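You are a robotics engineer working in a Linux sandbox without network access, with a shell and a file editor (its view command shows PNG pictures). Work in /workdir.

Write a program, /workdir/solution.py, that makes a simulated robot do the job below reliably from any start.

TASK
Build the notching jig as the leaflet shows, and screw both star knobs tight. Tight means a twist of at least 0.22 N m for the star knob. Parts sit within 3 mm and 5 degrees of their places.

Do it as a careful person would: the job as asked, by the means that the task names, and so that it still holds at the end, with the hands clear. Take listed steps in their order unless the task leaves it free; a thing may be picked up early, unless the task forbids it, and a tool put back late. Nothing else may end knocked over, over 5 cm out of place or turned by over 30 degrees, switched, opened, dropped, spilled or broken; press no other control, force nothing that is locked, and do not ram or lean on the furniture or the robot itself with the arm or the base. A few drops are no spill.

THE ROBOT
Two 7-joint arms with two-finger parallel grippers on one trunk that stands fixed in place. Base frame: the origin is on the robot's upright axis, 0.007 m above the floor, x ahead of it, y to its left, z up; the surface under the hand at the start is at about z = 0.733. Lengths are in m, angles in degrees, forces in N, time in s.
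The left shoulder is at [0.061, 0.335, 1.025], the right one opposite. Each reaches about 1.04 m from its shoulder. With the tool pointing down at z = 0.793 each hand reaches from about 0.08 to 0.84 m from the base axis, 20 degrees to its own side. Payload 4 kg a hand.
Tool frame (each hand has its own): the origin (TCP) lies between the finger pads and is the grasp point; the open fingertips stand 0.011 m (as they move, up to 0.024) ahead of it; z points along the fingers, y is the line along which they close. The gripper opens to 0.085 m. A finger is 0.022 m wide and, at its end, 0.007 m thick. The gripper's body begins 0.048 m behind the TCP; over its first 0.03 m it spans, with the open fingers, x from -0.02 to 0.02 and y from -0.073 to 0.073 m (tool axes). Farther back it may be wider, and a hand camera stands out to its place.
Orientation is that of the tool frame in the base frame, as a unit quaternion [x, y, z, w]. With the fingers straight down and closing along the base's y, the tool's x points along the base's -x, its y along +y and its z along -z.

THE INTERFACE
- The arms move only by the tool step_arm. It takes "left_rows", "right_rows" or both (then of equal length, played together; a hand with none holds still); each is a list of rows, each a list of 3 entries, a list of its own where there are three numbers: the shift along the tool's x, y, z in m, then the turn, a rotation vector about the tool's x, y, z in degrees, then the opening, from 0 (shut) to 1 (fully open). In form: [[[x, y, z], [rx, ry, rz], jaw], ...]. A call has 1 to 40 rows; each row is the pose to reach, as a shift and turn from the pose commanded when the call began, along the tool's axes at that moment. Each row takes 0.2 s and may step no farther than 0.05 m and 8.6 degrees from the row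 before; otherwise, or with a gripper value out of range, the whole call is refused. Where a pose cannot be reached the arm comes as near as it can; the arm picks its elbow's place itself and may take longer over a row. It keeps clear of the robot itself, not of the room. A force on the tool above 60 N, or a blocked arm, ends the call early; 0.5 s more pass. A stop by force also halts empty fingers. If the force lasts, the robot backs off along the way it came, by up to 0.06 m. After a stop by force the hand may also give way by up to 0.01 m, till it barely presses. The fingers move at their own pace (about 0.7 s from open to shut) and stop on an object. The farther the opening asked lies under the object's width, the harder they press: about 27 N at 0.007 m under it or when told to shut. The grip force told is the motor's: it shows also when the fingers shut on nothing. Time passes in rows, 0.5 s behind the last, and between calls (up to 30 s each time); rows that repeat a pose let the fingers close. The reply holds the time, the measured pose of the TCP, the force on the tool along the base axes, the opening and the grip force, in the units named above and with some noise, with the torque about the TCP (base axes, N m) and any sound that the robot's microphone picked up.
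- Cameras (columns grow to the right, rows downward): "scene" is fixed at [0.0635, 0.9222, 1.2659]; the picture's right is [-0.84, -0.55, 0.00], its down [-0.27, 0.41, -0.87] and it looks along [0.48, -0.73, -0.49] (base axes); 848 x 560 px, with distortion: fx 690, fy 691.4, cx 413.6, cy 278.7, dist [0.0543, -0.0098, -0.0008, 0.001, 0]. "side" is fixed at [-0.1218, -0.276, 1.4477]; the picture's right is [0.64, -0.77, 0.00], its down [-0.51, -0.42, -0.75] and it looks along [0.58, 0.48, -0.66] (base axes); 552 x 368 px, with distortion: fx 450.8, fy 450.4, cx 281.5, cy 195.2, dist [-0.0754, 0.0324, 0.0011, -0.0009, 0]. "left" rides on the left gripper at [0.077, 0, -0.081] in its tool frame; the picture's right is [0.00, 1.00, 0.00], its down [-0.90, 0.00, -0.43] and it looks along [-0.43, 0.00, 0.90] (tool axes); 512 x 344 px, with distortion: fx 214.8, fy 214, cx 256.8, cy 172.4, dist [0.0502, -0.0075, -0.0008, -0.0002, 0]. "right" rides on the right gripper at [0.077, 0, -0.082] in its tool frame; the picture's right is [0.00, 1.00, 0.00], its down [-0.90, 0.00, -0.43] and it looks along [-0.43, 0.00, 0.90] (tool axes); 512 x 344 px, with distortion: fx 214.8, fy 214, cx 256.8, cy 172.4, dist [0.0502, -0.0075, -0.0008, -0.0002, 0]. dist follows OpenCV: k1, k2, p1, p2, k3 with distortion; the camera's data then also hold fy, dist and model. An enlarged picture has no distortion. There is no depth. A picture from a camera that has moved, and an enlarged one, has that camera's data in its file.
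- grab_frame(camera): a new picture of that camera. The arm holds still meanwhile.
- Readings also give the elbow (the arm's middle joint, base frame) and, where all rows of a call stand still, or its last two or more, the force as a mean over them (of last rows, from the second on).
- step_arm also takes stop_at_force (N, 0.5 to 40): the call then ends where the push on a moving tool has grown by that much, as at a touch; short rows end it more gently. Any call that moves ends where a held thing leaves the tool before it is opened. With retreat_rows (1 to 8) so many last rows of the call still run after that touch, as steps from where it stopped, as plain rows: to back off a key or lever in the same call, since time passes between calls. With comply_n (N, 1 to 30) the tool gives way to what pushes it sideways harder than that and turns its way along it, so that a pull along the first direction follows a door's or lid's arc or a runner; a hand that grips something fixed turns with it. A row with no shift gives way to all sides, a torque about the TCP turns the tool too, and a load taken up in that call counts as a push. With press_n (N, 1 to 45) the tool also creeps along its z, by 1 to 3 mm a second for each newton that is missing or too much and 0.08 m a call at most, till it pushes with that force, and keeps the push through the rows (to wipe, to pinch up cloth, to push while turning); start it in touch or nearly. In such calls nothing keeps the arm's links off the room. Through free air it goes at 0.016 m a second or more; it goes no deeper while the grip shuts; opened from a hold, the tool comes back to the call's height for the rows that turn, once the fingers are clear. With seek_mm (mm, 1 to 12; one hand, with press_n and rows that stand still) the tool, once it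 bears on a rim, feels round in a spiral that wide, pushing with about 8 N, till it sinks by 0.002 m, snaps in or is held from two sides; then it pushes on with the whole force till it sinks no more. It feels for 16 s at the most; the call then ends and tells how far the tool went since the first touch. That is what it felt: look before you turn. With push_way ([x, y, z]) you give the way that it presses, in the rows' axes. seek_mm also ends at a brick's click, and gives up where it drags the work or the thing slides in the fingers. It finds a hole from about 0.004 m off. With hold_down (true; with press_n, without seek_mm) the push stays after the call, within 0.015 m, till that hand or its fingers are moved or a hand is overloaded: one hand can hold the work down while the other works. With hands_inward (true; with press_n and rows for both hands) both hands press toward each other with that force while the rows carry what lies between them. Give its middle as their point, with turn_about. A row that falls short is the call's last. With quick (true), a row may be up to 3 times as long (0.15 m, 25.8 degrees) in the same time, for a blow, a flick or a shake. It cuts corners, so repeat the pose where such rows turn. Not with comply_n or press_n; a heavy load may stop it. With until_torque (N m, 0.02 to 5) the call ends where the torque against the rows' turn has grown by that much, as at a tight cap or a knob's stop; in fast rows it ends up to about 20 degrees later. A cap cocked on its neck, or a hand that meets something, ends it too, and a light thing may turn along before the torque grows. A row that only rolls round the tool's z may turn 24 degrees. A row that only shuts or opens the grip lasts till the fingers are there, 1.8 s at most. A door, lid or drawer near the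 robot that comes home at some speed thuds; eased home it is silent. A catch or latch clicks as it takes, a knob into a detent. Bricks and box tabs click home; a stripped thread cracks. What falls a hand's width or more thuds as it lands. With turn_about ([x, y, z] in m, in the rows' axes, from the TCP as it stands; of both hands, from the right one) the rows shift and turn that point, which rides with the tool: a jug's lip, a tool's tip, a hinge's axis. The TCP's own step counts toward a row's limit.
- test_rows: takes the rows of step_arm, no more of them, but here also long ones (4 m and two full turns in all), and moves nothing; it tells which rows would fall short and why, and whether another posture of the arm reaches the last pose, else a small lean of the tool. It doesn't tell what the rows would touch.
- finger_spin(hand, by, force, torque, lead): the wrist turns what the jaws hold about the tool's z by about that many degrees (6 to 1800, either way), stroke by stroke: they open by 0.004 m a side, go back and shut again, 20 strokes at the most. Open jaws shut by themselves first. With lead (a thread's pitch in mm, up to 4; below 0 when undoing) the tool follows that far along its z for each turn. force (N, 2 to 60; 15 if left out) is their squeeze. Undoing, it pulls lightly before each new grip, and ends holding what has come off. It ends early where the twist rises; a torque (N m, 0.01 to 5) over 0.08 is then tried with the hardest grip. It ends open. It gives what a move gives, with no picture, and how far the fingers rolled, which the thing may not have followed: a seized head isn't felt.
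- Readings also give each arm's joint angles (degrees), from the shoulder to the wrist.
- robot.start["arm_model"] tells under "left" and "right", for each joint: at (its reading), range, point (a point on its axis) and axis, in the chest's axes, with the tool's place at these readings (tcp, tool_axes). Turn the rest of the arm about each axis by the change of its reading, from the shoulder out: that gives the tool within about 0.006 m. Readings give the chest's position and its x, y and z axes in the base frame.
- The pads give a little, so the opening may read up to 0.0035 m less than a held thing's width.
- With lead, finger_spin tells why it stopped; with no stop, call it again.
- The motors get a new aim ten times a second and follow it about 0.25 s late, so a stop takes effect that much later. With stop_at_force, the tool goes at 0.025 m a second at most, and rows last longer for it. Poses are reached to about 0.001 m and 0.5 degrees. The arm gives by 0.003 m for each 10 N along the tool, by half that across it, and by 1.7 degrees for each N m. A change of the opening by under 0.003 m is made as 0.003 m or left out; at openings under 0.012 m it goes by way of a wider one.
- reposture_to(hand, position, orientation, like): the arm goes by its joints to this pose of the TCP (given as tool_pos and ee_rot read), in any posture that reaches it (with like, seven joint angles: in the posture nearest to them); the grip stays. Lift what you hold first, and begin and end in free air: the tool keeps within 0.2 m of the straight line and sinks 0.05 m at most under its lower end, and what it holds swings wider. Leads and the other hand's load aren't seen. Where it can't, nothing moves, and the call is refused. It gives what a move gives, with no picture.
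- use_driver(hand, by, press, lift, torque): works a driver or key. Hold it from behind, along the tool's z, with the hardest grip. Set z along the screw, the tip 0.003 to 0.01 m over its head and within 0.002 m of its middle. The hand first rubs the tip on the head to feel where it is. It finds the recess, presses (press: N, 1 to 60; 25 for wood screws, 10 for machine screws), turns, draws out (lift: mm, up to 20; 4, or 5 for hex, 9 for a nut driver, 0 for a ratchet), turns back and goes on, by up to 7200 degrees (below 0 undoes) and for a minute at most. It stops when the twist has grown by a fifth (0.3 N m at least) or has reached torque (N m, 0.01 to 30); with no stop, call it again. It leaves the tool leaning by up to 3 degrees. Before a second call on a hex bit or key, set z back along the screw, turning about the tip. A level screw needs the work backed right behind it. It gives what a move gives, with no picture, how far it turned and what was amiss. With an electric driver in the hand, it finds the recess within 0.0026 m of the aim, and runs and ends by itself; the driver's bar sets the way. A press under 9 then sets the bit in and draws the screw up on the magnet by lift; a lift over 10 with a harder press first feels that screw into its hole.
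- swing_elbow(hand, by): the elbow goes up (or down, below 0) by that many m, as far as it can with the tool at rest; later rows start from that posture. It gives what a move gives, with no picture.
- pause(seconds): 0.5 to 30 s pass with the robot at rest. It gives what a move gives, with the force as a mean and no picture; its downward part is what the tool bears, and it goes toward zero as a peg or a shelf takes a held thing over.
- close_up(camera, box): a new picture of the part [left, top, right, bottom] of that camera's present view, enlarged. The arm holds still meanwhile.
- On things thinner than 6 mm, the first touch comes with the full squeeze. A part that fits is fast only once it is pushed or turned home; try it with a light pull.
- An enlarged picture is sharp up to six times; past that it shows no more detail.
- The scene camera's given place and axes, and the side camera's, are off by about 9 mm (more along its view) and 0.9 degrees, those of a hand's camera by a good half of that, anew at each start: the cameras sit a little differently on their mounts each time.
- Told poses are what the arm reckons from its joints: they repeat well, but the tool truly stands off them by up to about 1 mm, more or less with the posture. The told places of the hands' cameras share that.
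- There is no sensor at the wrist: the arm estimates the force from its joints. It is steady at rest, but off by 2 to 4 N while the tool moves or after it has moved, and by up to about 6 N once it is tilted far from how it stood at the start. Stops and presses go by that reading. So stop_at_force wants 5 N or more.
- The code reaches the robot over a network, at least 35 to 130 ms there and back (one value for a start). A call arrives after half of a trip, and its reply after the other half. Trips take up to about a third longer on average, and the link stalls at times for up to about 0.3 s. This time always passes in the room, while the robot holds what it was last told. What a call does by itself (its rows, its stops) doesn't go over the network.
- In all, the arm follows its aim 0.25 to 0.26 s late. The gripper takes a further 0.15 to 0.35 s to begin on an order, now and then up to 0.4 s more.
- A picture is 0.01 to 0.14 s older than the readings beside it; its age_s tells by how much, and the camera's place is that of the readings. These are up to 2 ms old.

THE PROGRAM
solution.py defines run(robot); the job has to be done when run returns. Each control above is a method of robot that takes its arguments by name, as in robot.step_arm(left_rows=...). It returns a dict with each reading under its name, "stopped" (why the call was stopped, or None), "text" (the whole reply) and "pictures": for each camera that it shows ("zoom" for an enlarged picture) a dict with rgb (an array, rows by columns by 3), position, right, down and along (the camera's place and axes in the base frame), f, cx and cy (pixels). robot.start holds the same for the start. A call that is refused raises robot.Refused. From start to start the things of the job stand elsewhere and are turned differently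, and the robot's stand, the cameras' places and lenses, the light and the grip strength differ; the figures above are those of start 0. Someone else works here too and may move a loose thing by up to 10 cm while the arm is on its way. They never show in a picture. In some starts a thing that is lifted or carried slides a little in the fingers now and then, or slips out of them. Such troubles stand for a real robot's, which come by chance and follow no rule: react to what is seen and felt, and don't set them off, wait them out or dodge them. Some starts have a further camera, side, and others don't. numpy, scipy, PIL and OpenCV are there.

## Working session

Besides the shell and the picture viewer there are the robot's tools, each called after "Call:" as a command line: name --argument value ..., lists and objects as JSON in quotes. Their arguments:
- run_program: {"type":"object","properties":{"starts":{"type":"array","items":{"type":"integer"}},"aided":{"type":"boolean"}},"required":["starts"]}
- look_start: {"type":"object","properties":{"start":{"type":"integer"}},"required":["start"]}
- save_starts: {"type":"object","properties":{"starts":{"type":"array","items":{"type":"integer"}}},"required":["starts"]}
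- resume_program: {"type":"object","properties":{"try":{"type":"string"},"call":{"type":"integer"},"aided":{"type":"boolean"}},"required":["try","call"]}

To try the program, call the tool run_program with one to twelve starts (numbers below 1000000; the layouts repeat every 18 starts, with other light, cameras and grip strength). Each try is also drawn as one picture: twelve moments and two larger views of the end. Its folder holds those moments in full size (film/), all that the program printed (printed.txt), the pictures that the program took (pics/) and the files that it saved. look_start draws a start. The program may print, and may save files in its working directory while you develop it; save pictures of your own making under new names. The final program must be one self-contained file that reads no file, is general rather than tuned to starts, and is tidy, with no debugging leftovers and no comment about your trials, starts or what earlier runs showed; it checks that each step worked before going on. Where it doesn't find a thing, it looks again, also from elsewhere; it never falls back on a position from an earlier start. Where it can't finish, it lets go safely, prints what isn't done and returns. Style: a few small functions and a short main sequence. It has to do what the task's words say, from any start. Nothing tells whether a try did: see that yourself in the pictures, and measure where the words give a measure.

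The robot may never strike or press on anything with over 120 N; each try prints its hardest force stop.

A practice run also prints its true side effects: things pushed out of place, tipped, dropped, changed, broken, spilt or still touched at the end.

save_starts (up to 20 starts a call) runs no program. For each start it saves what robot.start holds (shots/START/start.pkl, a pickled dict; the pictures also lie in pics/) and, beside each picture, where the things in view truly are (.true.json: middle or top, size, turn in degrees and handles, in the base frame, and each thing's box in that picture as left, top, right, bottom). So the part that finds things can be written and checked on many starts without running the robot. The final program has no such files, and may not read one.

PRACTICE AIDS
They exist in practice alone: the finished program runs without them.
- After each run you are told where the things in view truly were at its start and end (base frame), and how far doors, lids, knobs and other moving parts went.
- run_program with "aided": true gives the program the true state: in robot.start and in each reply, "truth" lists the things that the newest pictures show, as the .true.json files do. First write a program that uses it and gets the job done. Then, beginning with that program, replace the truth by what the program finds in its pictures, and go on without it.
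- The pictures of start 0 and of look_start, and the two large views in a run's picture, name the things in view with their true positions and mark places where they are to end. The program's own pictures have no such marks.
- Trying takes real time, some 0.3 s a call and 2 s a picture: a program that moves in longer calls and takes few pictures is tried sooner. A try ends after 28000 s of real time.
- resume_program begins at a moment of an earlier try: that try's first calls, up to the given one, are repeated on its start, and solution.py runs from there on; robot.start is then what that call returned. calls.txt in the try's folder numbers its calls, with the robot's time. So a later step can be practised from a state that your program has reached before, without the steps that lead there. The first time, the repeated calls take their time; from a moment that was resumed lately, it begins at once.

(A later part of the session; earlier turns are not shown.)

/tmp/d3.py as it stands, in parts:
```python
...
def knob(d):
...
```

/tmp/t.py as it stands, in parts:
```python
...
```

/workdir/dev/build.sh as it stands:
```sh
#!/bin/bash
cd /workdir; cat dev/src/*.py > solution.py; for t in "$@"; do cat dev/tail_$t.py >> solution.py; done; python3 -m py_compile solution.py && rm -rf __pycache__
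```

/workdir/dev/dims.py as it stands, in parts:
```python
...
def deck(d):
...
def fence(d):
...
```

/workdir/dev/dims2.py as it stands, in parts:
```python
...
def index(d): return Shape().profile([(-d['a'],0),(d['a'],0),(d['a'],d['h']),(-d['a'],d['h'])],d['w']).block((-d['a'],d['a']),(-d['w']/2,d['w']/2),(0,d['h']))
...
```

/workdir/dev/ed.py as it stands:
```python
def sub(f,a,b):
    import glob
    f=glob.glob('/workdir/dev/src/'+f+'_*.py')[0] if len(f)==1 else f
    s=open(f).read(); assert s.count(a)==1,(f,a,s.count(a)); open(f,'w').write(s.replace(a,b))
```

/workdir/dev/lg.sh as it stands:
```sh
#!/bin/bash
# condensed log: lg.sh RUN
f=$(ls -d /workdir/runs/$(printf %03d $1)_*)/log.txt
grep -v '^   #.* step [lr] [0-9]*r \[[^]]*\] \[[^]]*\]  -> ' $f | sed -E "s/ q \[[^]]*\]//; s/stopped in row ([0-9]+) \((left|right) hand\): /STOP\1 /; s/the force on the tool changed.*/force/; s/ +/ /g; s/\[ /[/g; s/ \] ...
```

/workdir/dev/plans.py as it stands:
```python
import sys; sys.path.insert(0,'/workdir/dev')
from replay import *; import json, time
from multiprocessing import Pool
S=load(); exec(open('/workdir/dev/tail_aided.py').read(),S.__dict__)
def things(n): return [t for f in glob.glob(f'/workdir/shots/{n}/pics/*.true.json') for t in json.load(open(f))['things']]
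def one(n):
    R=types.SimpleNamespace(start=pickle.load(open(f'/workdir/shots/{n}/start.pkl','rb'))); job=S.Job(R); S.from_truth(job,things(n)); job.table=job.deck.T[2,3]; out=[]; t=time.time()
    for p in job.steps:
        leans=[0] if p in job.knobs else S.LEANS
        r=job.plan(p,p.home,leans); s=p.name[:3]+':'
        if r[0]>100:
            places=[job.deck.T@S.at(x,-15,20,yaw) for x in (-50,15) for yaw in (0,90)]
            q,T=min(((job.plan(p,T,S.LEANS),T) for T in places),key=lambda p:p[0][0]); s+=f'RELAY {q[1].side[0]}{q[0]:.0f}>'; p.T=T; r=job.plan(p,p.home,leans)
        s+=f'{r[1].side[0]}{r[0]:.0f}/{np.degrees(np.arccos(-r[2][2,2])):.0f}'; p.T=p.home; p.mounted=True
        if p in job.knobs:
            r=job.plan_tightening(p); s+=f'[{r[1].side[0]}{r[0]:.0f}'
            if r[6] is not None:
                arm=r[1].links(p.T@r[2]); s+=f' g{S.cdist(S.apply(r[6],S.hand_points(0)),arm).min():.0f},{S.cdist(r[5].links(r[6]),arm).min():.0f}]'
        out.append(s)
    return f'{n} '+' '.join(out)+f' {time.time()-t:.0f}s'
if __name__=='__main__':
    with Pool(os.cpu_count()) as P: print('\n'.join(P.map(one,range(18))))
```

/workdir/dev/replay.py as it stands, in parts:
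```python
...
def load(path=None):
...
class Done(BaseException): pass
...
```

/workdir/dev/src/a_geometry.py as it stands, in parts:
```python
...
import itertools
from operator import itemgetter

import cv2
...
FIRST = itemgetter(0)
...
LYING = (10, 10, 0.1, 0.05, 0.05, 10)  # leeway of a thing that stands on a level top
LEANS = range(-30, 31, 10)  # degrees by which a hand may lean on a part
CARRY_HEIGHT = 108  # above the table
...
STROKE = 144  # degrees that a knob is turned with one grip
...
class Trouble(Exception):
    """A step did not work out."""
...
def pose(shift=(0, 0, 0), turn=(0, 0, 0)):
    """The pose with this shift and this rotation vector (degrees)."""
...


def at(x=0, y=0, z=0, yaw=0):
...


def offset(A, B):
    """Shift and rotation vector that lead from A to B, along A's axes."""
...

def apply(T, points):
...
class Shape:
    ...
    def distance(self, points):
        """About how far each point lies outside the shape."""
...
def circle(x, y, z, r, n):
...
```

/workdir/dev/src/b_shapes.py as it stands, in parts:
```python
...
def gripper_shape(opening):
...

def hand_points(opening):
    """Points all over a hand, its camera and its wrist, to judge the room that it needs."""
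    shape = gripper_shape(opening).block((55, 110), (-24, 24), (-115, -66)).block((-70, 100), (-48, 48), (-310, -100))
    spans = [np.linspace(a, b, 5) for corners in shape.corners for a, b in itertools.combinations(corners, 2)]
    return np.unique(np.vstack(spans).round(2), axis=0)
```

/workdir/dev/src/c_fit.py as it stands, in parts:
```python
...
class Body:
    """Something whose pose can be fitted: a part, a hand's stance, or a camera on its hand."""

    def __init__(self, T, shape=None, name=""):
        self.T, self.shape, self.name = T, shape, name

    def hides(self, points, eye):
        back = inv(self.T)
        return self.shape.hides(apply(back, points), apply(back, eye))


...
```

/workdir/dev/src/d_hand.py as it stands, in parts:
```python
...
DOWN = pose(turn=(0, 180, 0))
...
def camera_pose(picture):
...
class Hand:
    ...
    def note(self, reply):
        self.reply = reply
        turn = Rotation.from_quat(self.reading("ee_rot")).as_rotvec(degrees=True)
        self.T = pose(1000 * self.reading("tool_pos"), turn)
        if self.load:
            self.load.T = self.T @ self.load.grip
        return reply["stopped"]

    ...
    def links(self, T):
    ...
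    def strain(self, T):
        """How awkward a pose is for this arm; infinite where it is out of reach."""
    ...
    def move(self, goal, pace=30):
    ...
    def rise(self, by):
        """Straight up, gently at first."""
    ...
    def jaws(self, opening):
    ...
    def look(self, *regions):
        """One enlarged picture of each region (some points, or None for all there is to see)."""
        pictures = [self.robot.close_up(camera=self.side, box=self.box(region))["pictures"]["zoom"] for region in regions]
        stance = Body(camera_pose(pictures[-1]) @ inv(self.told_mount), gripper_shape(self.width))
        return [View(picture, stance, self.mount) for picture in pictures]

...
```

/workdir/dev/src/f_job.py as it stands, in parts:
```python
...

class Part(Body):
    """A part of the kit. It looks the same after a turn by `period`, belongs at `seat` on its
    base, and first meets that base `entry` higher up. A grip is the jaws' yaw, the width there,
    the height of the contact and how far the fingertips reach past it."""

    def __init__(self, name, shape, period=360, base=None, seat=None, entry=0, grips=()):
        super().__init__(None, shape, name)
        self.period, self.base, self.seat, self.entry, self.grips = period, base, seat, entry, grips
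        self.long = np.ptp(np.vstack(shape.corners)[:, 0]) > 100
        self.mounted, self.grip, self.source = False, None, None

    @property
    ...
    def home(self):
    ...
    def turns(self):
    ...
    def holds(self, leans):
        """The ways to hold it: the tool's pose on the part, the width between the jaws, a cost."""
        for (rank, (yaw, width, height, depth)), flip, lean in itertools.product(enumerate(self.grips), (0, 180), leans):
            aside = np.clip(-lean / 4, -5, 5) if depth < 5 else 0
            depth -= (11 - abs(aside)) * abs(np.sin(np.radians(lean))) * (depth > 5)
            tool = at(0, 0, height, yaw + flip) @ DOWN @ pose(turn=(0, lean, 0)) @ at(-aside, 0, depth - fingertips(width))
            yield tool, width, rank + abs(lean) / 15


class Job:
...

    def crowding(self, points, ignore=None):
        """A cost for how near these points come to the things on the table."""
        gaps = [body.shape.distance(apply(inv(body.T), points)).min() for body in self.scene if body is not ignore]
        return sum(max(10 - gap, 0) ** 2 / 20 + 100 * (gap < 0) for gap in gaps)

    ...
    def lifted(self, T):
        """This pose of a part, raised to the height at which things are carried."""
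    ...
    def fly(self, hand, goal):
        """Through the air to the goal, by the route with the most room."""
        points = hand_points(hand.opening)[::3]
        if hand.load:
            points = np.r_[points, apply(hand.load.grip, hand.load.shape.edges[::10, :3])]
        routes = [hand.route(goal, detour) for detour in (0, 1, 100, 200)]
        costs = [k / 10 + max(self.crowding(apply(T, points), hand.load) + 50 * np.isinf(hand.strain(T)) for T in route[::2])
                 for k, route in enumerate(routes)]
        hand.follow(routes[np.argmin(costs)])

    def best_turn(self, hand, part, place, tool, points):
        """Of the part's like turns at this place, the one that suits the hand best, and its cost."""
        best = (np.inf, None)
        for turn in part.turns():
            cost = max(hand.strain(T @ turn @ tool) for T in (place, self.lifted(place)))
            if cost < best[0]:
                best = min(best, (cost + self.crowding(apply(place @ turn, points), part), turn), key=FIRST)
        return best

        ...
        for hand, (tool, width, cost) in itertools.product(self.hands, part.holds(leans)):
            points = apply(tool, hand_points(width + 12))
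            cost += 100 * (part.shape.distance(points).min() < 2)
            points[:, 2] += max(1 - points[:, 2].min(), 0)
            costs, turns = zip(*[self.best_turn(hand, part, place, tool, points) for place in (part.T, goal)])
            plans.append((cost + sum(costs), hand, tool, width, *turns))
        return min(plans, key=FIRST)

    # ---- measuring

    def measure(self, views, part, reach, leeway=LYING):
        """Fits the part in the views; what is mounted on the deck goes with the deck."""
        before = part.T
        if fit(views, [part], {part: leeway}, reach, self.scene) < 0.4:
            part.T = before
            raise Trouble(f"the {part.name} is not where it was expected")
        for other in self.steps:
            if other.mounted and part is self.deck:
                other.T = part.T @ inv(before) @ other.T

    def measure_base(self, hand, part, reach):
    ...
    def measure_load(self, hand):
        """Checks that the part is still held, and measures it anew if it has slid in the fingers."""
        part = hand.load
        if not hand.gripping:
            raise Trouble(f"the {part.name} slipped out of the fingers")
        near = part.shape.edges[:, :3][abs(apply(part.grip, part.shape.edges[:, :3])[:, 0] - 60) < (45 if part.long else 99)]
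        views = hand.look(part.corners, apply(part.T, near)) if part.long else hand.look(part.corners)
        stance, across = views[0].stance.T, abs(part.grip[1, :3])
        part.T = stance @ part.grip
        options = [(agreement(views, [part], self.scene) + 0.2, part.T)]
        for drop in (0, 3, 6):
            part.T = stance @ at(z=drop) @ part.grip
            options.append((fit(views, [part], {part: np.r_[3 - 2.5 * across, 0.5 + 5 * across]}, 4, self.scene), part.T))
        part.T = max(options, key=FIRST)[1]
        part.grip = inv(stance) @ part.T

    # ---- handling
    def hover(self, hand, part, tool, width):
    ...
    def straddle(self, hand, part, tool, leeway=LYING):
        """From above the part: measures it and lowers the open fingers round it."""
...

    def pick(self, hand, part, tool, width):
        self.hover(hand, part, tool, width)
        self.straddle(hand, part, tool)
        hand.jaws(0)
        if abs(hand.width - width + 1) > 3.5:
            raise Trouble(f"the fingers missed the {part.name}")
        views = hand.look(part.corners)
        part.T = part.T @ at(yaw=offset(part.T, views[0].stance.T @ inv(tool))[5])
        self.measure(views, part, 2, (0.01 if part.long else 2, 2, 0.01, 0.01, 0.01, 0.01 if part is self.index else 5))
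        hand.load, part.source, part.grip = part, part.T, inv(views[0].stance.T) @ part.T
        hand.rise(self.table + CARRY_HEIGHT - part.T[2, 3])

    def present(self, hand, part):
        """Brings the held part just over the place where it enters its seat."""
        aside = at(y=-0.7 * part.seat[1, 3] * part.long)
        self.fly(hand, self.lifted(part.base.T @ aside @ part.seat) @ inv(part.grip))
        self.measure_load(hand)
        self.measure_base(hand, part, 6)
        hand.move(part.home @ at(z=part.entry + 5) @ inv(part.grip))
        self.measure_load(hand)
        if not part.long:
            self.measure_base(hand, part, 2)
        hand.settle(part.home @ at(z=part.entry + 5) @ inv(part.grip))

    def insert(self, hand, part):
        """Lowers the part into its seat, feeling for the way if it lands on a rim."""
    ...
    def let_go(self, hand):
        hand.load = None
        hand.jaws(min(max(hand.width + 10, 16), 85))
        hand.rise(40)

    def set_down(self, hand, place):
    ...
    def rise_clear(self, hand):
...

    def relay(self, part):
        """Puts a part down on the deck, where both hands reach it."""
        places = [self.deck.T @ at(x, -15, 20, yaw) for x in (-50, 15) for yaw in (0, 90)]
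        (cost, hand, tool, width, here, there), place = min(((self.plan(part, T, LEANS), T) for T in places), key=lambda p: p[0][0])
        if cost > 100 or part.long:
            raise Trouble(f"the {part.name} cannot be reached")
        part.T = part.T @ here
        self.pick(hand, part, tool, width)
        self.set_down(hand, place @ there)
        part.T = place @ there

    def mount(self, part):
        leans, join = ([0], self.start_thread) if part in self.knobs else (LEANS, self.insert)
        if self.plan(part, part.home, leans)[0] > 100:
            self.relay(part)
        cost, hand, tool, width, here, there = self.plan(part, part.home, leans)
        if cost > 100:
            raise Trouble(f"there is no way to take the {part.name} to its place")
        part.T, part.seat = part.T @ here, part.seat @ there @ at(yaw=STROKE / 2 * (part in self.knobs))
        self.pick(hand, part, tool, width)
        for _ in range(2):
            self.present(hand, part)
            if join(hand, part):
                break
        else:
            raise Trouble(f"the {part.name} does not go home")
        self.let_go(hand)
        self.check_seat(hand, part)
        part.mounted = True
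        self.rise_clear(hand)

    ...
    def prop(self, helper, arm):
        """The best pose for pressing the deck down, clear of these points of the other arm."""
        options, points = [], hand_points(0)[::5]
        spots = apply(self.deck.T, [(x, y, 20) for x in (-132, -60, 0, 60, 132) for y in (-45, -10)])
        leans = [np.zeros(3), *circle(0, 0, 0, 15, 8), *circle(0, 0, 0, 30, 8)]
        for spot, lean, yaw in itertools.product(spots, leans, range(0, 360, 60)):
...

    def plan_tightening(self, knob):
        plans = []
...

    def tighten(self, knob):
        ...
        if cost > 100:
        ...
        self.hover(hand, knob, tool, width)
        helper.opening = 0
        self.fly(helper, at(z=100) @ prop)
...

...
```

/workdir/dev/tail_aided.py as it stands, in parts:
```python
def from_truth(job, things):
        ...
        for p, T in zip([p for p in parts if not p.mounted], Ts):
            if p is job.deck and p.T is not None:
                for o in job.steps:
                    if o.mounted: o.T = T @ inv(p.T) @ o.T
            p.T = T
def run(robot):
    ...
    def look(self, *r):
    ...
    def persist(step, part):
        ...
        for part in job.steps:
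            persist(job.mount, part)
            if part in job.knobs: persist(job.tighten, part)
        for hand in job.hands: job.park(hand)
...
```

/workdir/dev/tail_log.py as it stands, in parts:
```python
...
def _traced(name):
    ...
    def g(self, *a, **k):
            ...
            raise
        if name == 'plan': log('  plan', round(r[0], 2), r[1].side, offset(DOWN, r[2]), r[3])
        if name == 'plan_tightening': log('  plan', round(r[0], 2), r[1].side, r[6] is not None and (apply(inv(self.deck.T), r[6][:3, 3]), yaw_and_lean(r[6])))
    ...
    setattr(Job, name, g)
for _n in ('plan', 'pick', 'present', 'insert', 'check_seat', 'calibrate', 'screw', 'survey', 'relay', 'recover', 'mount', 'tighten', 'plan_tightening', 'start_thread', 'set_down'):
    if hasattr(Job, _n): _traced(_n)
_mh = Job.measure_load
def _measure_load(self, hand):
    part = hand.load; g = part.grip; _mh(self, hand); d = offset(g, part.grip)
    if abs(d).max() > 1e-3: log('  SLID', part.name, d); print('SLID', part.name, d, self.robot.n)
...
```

```bash
cd /workdir && python3 - <<'EOF'
import sys; sys.path.insert(0,'/workdir/dev')
from ed import sub
sub('a','LEANS = range(-30, 31, 10)','LEANS = range(-40, 41, 10)')
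sub('c','''    """Something whose pose can be fitted: a part, a hand's stance, or a camera on its hand."""

    def __init__(self, T, shape=None, name=""):
        self.T, self.shape, self.name = T, shape, name
''','''    """Something whose pose T can be fitted: a part, a hand's stance, or a camera on its hand.
    A body that is attached to a carrier moves with it."""

    def __init__(self, T, shape=None, name=""):
        self.local, self.carrier, self.shape, self.name = T, None, shape, name

    @property
    def T(self):
        return self.carrier.T @ self.local if self.carrier else self.local

    @T.setter
    def T(self, T):
        self.local = inv(self.carrier.T) @ T if self.carrier else T

    def attach(self, carrier):
        T, self.carrier = self.T, carrier
        self.T = T
''')
sub('d','''        if self.load:
            self.load.T = self.T @ self.load.grip
''','')
sub('d','''        stance = Body(camera_pose(pictures[-1]) @ inv(self.told_mount), gripper_shape(self.width))
''','''        self.T = camera_pose(pictures[-1]) @ inv(self.told_mount)
        stance = Body(self.T, gripper_shape(self.width))
''')
f='/workdir/dev/src/f_job.py'
sub('f','''        self.mounted, self.grip, self.source = False, None, None
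''','''        self.source = None

    @property
    def mounted(self):
        return self.base is not None and self.carrier is self.base
''')
sub('f','''        """Fits the part in the views; what is mounted on the deck goes with the deck."""
''','')
sub('f','''        for other in self.steps:
            if other.mounted and part is self.deck:
                other.T = part.T @ inv(before) @ other.T
''','')
sub('f','''        stance, across = views[0].stance.T, abs(part.grip[1, :3])
        part.T = stance @ part.grip
''','''        grip, across = part.local, abs(part.local[1, :3])
''')
sub('f','part.T = stance @ at(z=drop) @ part.grip','part.local = at(z=drop) @ grip')
sub('f','''        part.grip = inv(stance) @ part.T
''','')
sub('f','''    def crowding(self, points, ignore=None):''','''    def crowding(self, points, *ignored):''')
sub('f','if body is not ignore]','if body not in ignored]')
s=open(f).read()
a=s.index('    def best_turn'); b=s.index('    # ---- measuring')
s=s[:a]+'''    def best_turn(self, hand, part, place, tool, width):
        """Of the part's like turns at this place, the one that suits the hand best, and its cost."""
        best, points = (np.inf, None), apply(tool, hand_points(width + 12))
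        points[:, 2] += max(1 - points[:, 2].min(), 0)
        for turn in part.turns():
            cost = max(hand.strain(T @ turn @ tool) for T in (place, self.lifted(place)))
            if cost < best[0]:
                best = min(best, (cost + self.crowding(apply(place @ turn, points), part), turn), key=FIRST)
        return best

    def plan(self, part, goal, leans=LEANS):
        """The best way to take the part to the goal. A far part may be tipped a little by the grip."""
        plans = []
        for hand, (tool, width, cost) in itertools.product(self.hands, part.holds(leans)):
            arrival, there = self.best_turn(hand, part, goal, tool, width)
            for tip in (0, -7, 7, -14, 14) if part.period > 90 else (0,):
                tipped = tool @ at(z=15) @ pose(turn=(tip, 0, 0)) @ at(z=-15)
                departure, here = self.best_turn(hand, part, part.T, tipped, width)
                plans.append(Plan(cost + departure + arrival + abs(tip) / 2, hand, tool, tipped, width, here, there))
        return min(plans, key=FIRST)

'''+s[b:]
a=s.index('    def pick('); b=s.index('    def present')
s=s[:a]+'''    def grasp(self, part, plan):
        if plan.cost > 100:
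            raise Trouble(f"there is no way to handle the {part.name}")
        hand, part.T = plan.hand, part.T @ plan.here
        self.hover(hand, part, plan.tipped, plan.width)
        self.straddle(hand, part, plan.tipped)
        hand.jaws(0)
        if abs(hand.width - plan.width + 1) > 3.5:
            raise Trouble(f"the fingers missed the {part.name}")
        return hand

    def pick(self, part, plan):
        hand = self.grasp(part, plan)
        views = hand.look(part.corners)
        part.source, part.T = part.T, part.T @ plan.tipped @ inv(plan.tool)
        part.T = part.T @ at(yaw=offset(part.T, hand.T @ inv(plan.tool))[5])
        self.measure(views, part, 2, (0.01 if part.long else 2, 2, 0.01, 0.01, 0.01, 0.01 if part is self.index else 5))
        hand.load = part
        part.attach(hand)
        hand.rise(self.table + CARRY_HEIGHT - part.T[2, 3])
        return hand

'''+s[b:]
a=s.index('    def relay('); b=s.index('        for _ in range(2):\n            self.present')
s=s[:a]+'''    def relay(self, part):
        """Puts a small part down on the deck, where both hands reach it."""
        places = [self.deck.T @ at(x, -15, 20, yaw) for x in (-50, 15) for yaw in (0, 90)]
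        plan, place = min(((self.plan(part, T), T) for T in places), key=lambda option: option[0].cost)
        self.set_down(self.pick(part, plan), place @ plan.there)

    def mount(self, part):
        leans, join = ([0], self.start_thread) if part in self.knobs else (LEANS, self.insert)
        if not part.long and self.plan(part, part.home, leans).cost > 100:
            self.relay(part)
        plan = self.plan(part, part.home, leans)
        hand = self.pick(part, plan)
        part.seat = part.seat @ plan.there @ at(yaw=STROKE / 2 * (part in self.knobs))
'''+s[b:]
a=s.index('    def plan_tightening('); b=s.index('        helper.opening = 0')
s=s[:a]+'''    def plan_tightening(self, knob, place):
        """Its cost, the hand that turns the knob with its hold, and the helping hand with its pose."""
        plans, (tool, width, _) = [], next(knob.holds([0]))
        for hand, helper in (self.hands, self.hands[::-1]):
            cost, turn = self.best_turn(hand, knob, place, tool, width)
            extra, prop = self.prop(helper, hand.links(place @ tool)) if cost < 100 else (0, None)
            plans.append((cost + extra, hand, at(1.3) @ tool, width, turn, helper, prop))
        return min(plans, key=FIRST)

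    def draw_near(self, deck):
        """Slides the deck a little, by its fence, if a stud is out of easy reach."""
        start, options = deck.T, []
        for shift in (np.zeros(3), *circle(0, 0, 0, 42, 12)):
            deck.T = at(*shift) @ start
            cost = max(self.plan_tightening(knob, knob.home)[0] for knob in self.knobs)
            if cost < 6 and not options:
                return
            points = apply(deck.T, deck.shape.edges[::10, :3])
            options.append((cost + self.crowding(points, deck, *[part for part in self.steps if part.mounted]), shift))
        deck.T, shift = start, at(*min(options, key=FIRST)[1])
        hand = self.grasp(self.fence, self.plan(self.fence, shift @ self.fence.T))
        hand.move(shift @ hand.T, 3)
        deck.T = shift @ start
        self.let_go(hand)
        self.rise_clear(hand)
        self.measure(hand.look(None), deck, 6)

    def tighten(self, knob):
        """One hand presses the deck down while the other screws the knob home."""
        cost, hand, tool, width, turn, helper, prop = self.plan_tightening(knob, knob.T)
        if cost > 100:
            raise Trouble("the deck cannot be held for tightening")
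        knob.T = knob.T @ turn @ at(yaw=STROKE / 2)
        self.hover(hand, knob, tool, width)
'''+s[b:]
s=s.replace('part.grip','part.local').replace('load.grip','load.local')
s=s.replace('''        part.mounted = True
''','''        part.attach(part.base)
''').replace('''        hand.load = None
''','''        if hand.load:
            hand.load.attach(None)
        hand.load = None
''').replace('class Part(Body):','''Plan = namedtuple("Plan", "cost hand tool tipped width here there")


class Part(Body):''').replace('*circle(0, 0, 0, 30, 8)]','*circle(0, 0, 0, 30, 8), *circle(0, 0, 0, 42, 12)]')
s=s.replace('''            yield tool, width, rank + abs(lean) / 15
''','''            if self.shape.distance(apply(tool, hand_points(width + 12))).min() > 2:
                yield tool, width, rank + abs(lean) / 15 + 3 * (abs(lean) > 30)
''')
open(f,'w').write(s)
sub('a','from operator import itemgetter\n','from collections import namedtuple\nfrom functools import lru_cache\nfrom operator import itemgetter\n')
sub('b','def hand_points(opening):','@lru_cache\ndef hand_points(opening):')
sub('/workdir/dev/tail_log.py','g = part.grip; _mh(self, hand); d = offset(g, part.grip)','g = part.local; _mh(self, hand); d = offset(g, part.local)')
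sub('/workdir/dev/tail_log.py','offset(DOWN, r[2]), r[3])','offset(DOWN, r[2]), offset(r[2], r[3])[3].round())')
sub('/workdir/dev/tail_log.py',"'set_down')","'set_down', 'draw_near')")
sub('/workdir/dev/tail_aided.py','''            if p is job.deck and p.T is not None:
                for o in job.steps:
                    if o.mounted: o.T = T @ inv(p.T) @ o.T
''','')
sub('/workdir/dev/tail_aided.py','''            persist(job.mount, part)
''','''            if part is job.knobs[0]: persist(job.draw_near, job.deck)
            persist(job.mount, part)
''')
s=open('/workdir/dev/plans.py').read(); a=s.index('    for p in job.steps'); b=s.index("    return f'{n}")
s=s[:a]+'''    for p in job.steps:
        if p is job.knobs[0]:
            def grasp(part,plan): out.append(f'SHIFT {plan.hand.side[0]}{plan.cost:.0f}'); raise Done()
            job.grasp=grasp
            try: job.draw_near(job.deck)
            except Done as e:
                L=e.__traceback__.tb_next.tb_frame.f_locals; job.deck.T=L['shift']@job.deck.T; out.append(str(L['shift'][:2,3].round())+str(round(min(o[0] for o in L['options']))))
        leans=[0] if p in job.knobs else S.LEANS
        r=job.plan(p,p.home,leans); s=p.name[:3]+':'
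        if r[0]>100:
            places=[job.deck.T@S.at(x,-15,20,yaw) for x in (-50,15) for yaw in (0,90)]
            q,T=min(((job.plan(p,T,S.LEANS),T) for T in places),key=lambda p:p[0][0]); s+=f'RELAY {q[1].side[0]}{q[0]:.0f}>'; p.T=T; r=job.plan(p,p.home,leans)
        s+=f'{r[1].side[0]}{r[0]:.0f}/{np.degrees(np.arccos(-r[2][2,2])):.0f}'; p.T=p.home; p.attach(p.base)
        tip=S.offset(r.tool,r.tipped)[3]
        if abs(tip)>1: s+=f'TIP{tip:.0f}'
        if p in job.knobs:
            r=job.plan_tightening(p,p.T); s+=f'[{r[1].side[0]}{r[0]:.0f}'
            if r[6] is not None:
                arm=r[1].links(p.T@r[2]); s+=f' g{S.cdist(S.apply(r[6],S.hand_points(0)),arm).min():.0f},{S.cdist(r[5].links(r[6]),arm).min():.0f}]'
        out.append(s)
'''+s[b:]
s=s.replace('range(18)','[int(a) for a in sys.argv[1:]] or range(18)')
open('/workdir/dev/plans.py','w').write(s)
EOF
OMP_NUM_THREADS=1 python3 dev/plans.py 2 3 5 16
```

```text
2 ind:l4/0 fen:l0/0 was:l3/30 was:r2/20 SHIFT l0 [-42.   0.]2 sta:l1/0[l2 g222,295] sta:l0/0[r1 g233,304] sto:l2/20 bri:l0/0 10s
3 ind:l4/0 fen:l5/0TIP-7 was:l1/10 was:r0/0 sta:l1/0[l3 g225,265] sta:RELAY r2>l1/0[r1 g233,289] sto:r2/20 bri:l0/0 5s
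5 ind:l4/10 fen:l2/0 was:l3/30 was:r2/20 SHIFT l2 [-36. -21.]2 sta:l0/0[l1 g220,295] sta:l1/0[r2 g217,278] sto:l2/20 bri:l1/0 6s
16 ind:l4/0 fen:l2/10 was:l1/10 was:l1/10 SHIFT l0 [-36.  21.]1 sta:l0/0[l1 g184,268] sta:l1/0[l1 g191,266] sto:l0/0 bri:l7/40 7s
```

```bash
cd /workdir && dev/build.sh log aided
```

```text
(no output)
```

Call:
run_program --starts '[0]' --aided true

```text
start 0: the program ran to its end; ended at 984 s after 476 calls; force stops 0; side effects: none; picture: runs/019_start0/film.png
truly, at the start (base frame, m): jig deck middle [0.354, 0.213, 0.77], turned 75.0 degrees; low bridge middle [0.515, 0.539, 0.752], turned -180.0 degrees; dark index block middle [0.508, 0.151, 0.742], turned -172.0 degrees; notched fence middle [0.496, 0.426, 0.764], turned 6.0 degrees; stop block middle [0.562, 0.303, 0.757], turned -140.0 degrees; washer middle [0.553, -0.045, 0.759], turned -109.0 degrees; washer middle [0.535, -0.096, 0.759], turned -109.0 degrees; star knob middle [0.372, -0.166, 0.746], turned -116.0 degrees; star knob middle [0.555, 0.103, 0.746], turned -34.0 degrees; dark wedge middle [0.394, 0.671, 0.777], turned -96.0 degrees; dark wedge middle [0.4, 0.731, 0.777], turned -96.0 degrees; wedge holder middle [0.397, 0.701, 0.748], turned -96.0 degrees; washer holder middle [0.536, -0.094, 0.748], turned -109.0 degrees; leaflet middle [0.778, 0.223, 0.866], turned -92.0 degrees
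truly, at the end (base frame, m): jig deck middle [0.353, 0.217, 0.77], turned 77.0 degrees; low bridge middle [0.421, 0.202, 0.772], turned 77.0 degrees; dark index block middle [0.318, 0.279, 0.756], turned 77.0 degrees; notched fence middle [0.297, 0.231, 0.784], turned 77.0 degrees; stop block middle [0.282, 0.164, 0.781], turned 167.0 degrees; washer middle [0.269, 0.109, 0.797], turned -57.0 degrees; washer middle [0.325, 0.352, 0.797], turned 75.0 degrees; star knob middle [0.27, 0.107, 0.811], turned -49.0 degrees; star knob middle [0.325, 0.354, 0.811], turned 94.0 degrees; dark wedge middle [0.394, 0.671, 0.777], turned -96.0 degrees; dark wedge middle [0.4, 0.731, 0.777], turned -96.0 degrees; wedge holder middle [0.397, 0.701, 0.748], turned -96.0 degrees
SLID bridge [ 0.02  0.04 -0.08  0.02 -0.62 -0.09] 457
```

```bash
cd /workdir; dev/lg.sh 19 150 | grep -A3 '^INSERT' | grep '#'; dev/lg.sh 19 150 | sed -n '/^START_THREAD/,/^MOUNT/p' | grep -v 'r4 q.*@\|agreement' | head -52
```

```text
 #65 t=118.3 step r 9r [0.1 0.01 11.67] [-0. -0. -0.] {stop_at_force: 8} -> [322.4 275.4 779.2] F [-2.0, 3.8, 1.9] Tz -0.22 w 6.0 26.3 
 #95 t=167.7 step l 39r [-0.14 0.19 59.] [-0. -0. 0.] {stop_at_force: 8} -> [298.6 227.8 805.2] F [1.3, -1.0, -0.5] Tz -0.14 w 20.0 26.8 
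 #124 t=211.3 step r 10r [0.05 0.15 12.62] [0. 0. 0.] {stop_at_force: 8} -> [266.2 106.9 819.5] F [-2.0, 2.0, 0.7] Tz -0.23 w 23.2 27.2 
 #159 t=263.1 step l 9r [2. -0.05 11.33] [0. -0. -0.] {stop_at_force: 8} -> [330.9 349.9 822.3] F [3.2, 0.1, -1.4] Tz -0.18 w 24.0 26.2 
 #436 t=909.9 step l 30r [7.79 -0.15 42.58] [0. 0. 0.] {stop_at_force: 8} -> [280.6 161.4 812.9] F [1.8, 0.5, 1.7] Tz 0.01 w 40.4 27.4 STOP27 force
 #437 t=911.7 step l 6r [-0. 0. 0.] [0. -0. -0.] {press_n: 7} -> [280.7 161.4 812.9] F [1.6, 1.1, 7.4] Tz 0.01 w 40.4 26.8 
 #438 t=913.5 step l 7r [1.42 -0.01 7.95] [-0. -0. -0.] {stop_at_force: 8} -> [280.5 161.3 809.3] F [1.5, 0.2, 0.0] Tz 0.02 w 40.4 26.0 STOP6 force
 #469 t=971.8 step l 15r [-0.16 -0.18 20.05] [-0. -0. -0.] {stop_at_force: 8} -> [421.8 201. 782.9] F [2.5, 0.1, 4.9] Tz -0.14 w 18.0 26.9 
START_THREAD [left, star knob] call 190
 #191 t=303.2 step l 8r [0.01 0.04 9.] [0. 0. 0.] {stop_at_force: 8} -> [265.9 106.4 833.6] F [0.9, -0.8, 5.0] Tz -0.1 w 36.9 27.2 
 #192 t=307.8 step l 20r [-0.64 -2.42 0.51] [-0.4 0.5 144.] {press_n: 5} -> [263.7 108. 833.2] F [-0.1, 0.7, 6.0] Tz -0.12 w 36.9 26.3 
 fit [deck] 2 r3 q=0.93 [0.34 0.35 0.02 0.01 -0.03 -0.24] @ [353.58 212.87 732.79] 74.68
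CHECK_SEAT [left, star knob] call 197
 fit [star knob] 2 r2 q=0.94 [-0.01 -0.37 -0.06 0.01 0.01 -0.25] @ [264.62 107.73 804.55] 146.81
TIGHTEN [star knob] call 200
PLAN_TIGHTENING [star knob] call 200
 plan 0.52 right (array([133.61, -50.86, 42.89]), (np.float64(180.0), array([0., 15., -0.])))
 #207 t=335.8 step l 15r [5.2 -0.03 19.31] [0. -0. 0.] {stop_at_force: 8} -> [438.5 327.7 778.8] F [0.1, -0.5, 0.9] Tz -0.15 w 0.0 21.3 STOP12 force
 #208 t=337.6 step l 6r [0. 0. 0.] [0. -0. 0.] {press_n: 20, hold_down: True} -> [438.5 327.6 778.7] F [-3.7, 0.1, 19.3] Tz -0.15 w 0.0 17.3 
 fit [star knob] 1 r2 q=0.93 [-0.13 0.16 -0.22 -0.01 0. -0.] @ [265.46 107.59 803.92] -140.73
 #213 t=343.9 step r 12r [-0.11 -0.09 31.96] [-0. 0. 0.] {stop_at_force: 8} -> [265.1 106.2 832.4] F [-2.3, 1.7, -1.3] Tz -0.3 w 49.2 0.0 
SCREW [right, star knob] call 213
 #215 t=352.1 step r 20r [2.59 2.16 0.51] [-0.1 -0.3 144.] {until_torque: 0.4} -> [264.6 109.2 832.4] F [-3.1, 0.0, 4.4] Tz 0.0 w 36.9 26.7 
 #220 t=365.7 step r 20r [-0.21 3.1 0.52] [-0.4 -0.8 144.] {until_torque: 0.4} -> [266.1 108.6 832.] F [-2.4, 3.8, 4.5] Tz -0.42 w 36.9 26.4 
 #225 t=380.3 step r 20r [1.76 2.23 0.5] [0.4 -0.5 144.] {until_torque: 0.4} -> [264.9 109.4 831.4] F [0.3, 3.0, 1.4] Tz -0.19 w 36.9 26.8 
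 #230 t=395.5 step r 20r [1.63 2.58 0.49] [-0.5 0.9 144.] {until_torque: 0.4} -> [264.5 109.2 830.7] F [-1.7, 0.3, 3.9] Tz -0.26 w 36.9 26.5 
 #235 t=409.5 step r 20r [1.94 2.29 0.5] [-0.4 0.5 144.] {until_torque: 0.4} -> [264.9 109. 830.4] F [-3.7, 2.7, 1.5] Tz -0.38 w 36.9 27.0 
 #240 t=424.4 step r 20r [1.51 2.34 0.51] [-0.6 -0. 144.] {until_torque: 0.4} -> [265.8 108.7 829.4] F [0.4, 1.0, 4.6] Tz -0.46 w 36.9 26.7 
 #245 t=438.6 step r 20r [0.63 2.58 0.49] [-0.5 0.9 144.] {until_torque: 0.4} -> [266.3 108.5 829.3] F [-0.3, 4.0, 3.2] Tz -0.37 w 36.9 27.3 
 #250 t=452.0 step r 20r [0.29 2.87 0.5] [-0.6 -0. 144.] {until_torque: 0.4} -> [266.5 108.6 829.1] F [-4.8, 1.3, 4.0] Tz -0.06 w 36.9 26.4 
 #255 t=465.9 step r 20r [1.51 2.33 0.51] [-0.6 -0. 144.] {until_torque: 0.4} -> [266. 108.6 828.2] F [1.7, 0.6, 2.9] Tz -0.3 w 36.9 27.1 
 #260 t=478.5 step r 20r [0.9 2.89 0.49] [-0.1 0.4 144.] {until_torque: 0.4} -> [264.4 108.2 828.5] F [0.1, 1.1, 1.3] Tz -0.28 w 36.9 26.4 STOP10 the 
 #264 t=489.9 step r 20r [1.25 2.77 0.5] [0. -0. 144.] {until_torque: 0.4} -> [265.4 109. 827.3] F [-2.0, 0.3, 1.1] Tz -0.07 w 36.9 27.1 
 #269 t=511.2 step r 38r [1.36 2.6 0.5] [-0.3 0.1 144.] {until_torque: 0.4} -> [264.8 109.1 827.] F [-2.9, 0.2, 1.8] Tz -0.28 w 36.9 26.9 
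 #274 t=528.8 step r 38r [1.19 2.51 0.5] [-0.8 0.3 144.] {until_torque: 0.4} -> [265. 109.2 826.4] F [-2.7, -1.1, -0.1] Tz -0.34 w 36.9 26.9 
 #279 t=548.2 step r 38r [0.98 2.85 0.49] [-0.7 0.6 144.] {until_torque: 0.4} -> [265.2 109.1 825.3] F [-3.9, 0.2, 0.1] Tz -0.4 w 36.9 26.9 
 #284 t=562.7 step r 38r [1.21 2.07 0.51] [-0.5 -0.4 144.] {until_torque: 0.4} -> [264.1 107.6 825.5] F [-3.9, 1.7, 1.1] Tz -0.02 w 36.9 26.7 STOP16 t
 #288 t=570.2 step r 38r [0.73 2.56 0.49] [0.1 0.6 144.] {until_torque: 0.4} -> [264.9 106.2 825.3] F [-0.6, -0.1, 2.7] Tz -0.45 w 36.9 26.8 STOP3 the
MOUNT [star knob] call 292
START_THREAD [left, star knob] call 315
 #316 t=612.5 step l 8r [-0.03 0.05 9.] [-0. -0. -0.] {stop_at_force: 8} -> [331.9 348.9 833.] F [2.0, 0.6, 1.2] Tz -0.01 w 36.9 26.5 STOP8 force
 #317 t=617.1 step l 20r [-1.66 -2.74 0.53] [-0.7 1.8 144.] {press_n: 5} -> [329.7 347.1 832.6] F [1.3, 0.2, 3.0] Tz -0.12 w 36.9 26.8 
 fit [deck] 2 r3 q=0.85 [0.2 0.17 0.03 0. -0.01 0.3] @ [353.99 212.88 732.8] 75.02
CHECK_SEAT [left, star knob] call 322
 fit [star knob] 2 r2 q=0.86 [0.14 -0.35 -0. 0. 0. 0.26] @ [330.1 348.52 804.52] -141.15
TIGHTEN [star knob] call 325
PLAN_TIGHTENING [star knob] call 325
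 plan 1.09 left (array([-132.02, -44.94, 43.68]), (np.float64(180.0), array([0., 0., -0.])))
 #331 t=639.6 step r 15r [-0. 0.04 20.] [0. 0. 0.] {stop_at_force: 8} -> [363.7 73.8 776.9] F [-1.4, 0.6, 0.4] Tz -0.2 w 0.0 19.9 STOP15 force
 #332 t=641.4 step r 6r [-0. -0. 0.] [0. 0. 0.] {press_n: 20, hold_down: True} -> [363.8 73.9 776.8] F [-5.0, -4.5, 19.1] Tz -0.19 w 0.0 17.1 
 fit [star knob] 1 r2 q=0.87 [0.18 0.22 -0.3 -0. -0. 0.01] @ [329.93 348.17 803.74] 146.9
 #336 t=645.9 step l 12r [0.02 0.12 32.19] [-0. 0. 0.] {stop_at_force: 8} -> [329.7 348.5 831.9] F [1.0, 2.6, 2.0] Tz -0.11 w 47.6 0.0 
SCREW [left, star knob] call 336
 #338 t=652.1 step l 20r [0.88 2.02 0.49] [-0.3 0.5 144.] {until_torque: 0.4} -> [331.9 349.3 831.9] F [0.0, 4.7, 3.0] Tz -0.07 w 36.9 27.1 
 #343 t=667.5 step l 20r [1.63 1.39 0.5] [0.5 -0.4 144.] {until_torque: 0.4} -> [332.3 350. 830.6] F [2.8, 2.3, -0.1] Tz -0.14 w 36.9 27.0 
 #348 t=681.1 step l 20r [0.02 1.57 0.49] [0.1 1. 144.] {until_torque: 0.4} -> [331.5 349.4 831.] F [1.7, 5.2, 3.9] Tz -0.09 w 36.9 27.0 
 #353 t=695.8 step l 20r [3.58 1.99 0.48] [0.8 0.4 144.] {until_torque: 0.4} -> [331.3 350.5 830.5] F [0.8, 3.9, 3.2] Tz -0.14 w 36.9 26.8 
 #358 t=709.9 step l 20r [2.41 2.24 0.48] [0.9 0.2 144.] {until_torque: 0.4} -> [332.2 349.9 829.3] F [1.5, 4.4, -0.3] Tz -0.11 w 36.9 26.4 
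 #363 t=723.9 step l 20r [1.78 1.49 0.47] [0.9 1.4 144.] {until_torque: 0.4} -> [332.2 350.6 829.] F [0.7, 6.9, 1.4] Tz -0.08 w 36.9 26.8 
 #368 t=738.5 step l 20r [4.98 -0.09 0.5] [0. -0. 144.] {until_torque: 0.4} -> [332.4 353. 828.9] F [0.1, 5.9, 6.0] Tz -0.19 w 36.9 27.1 
```

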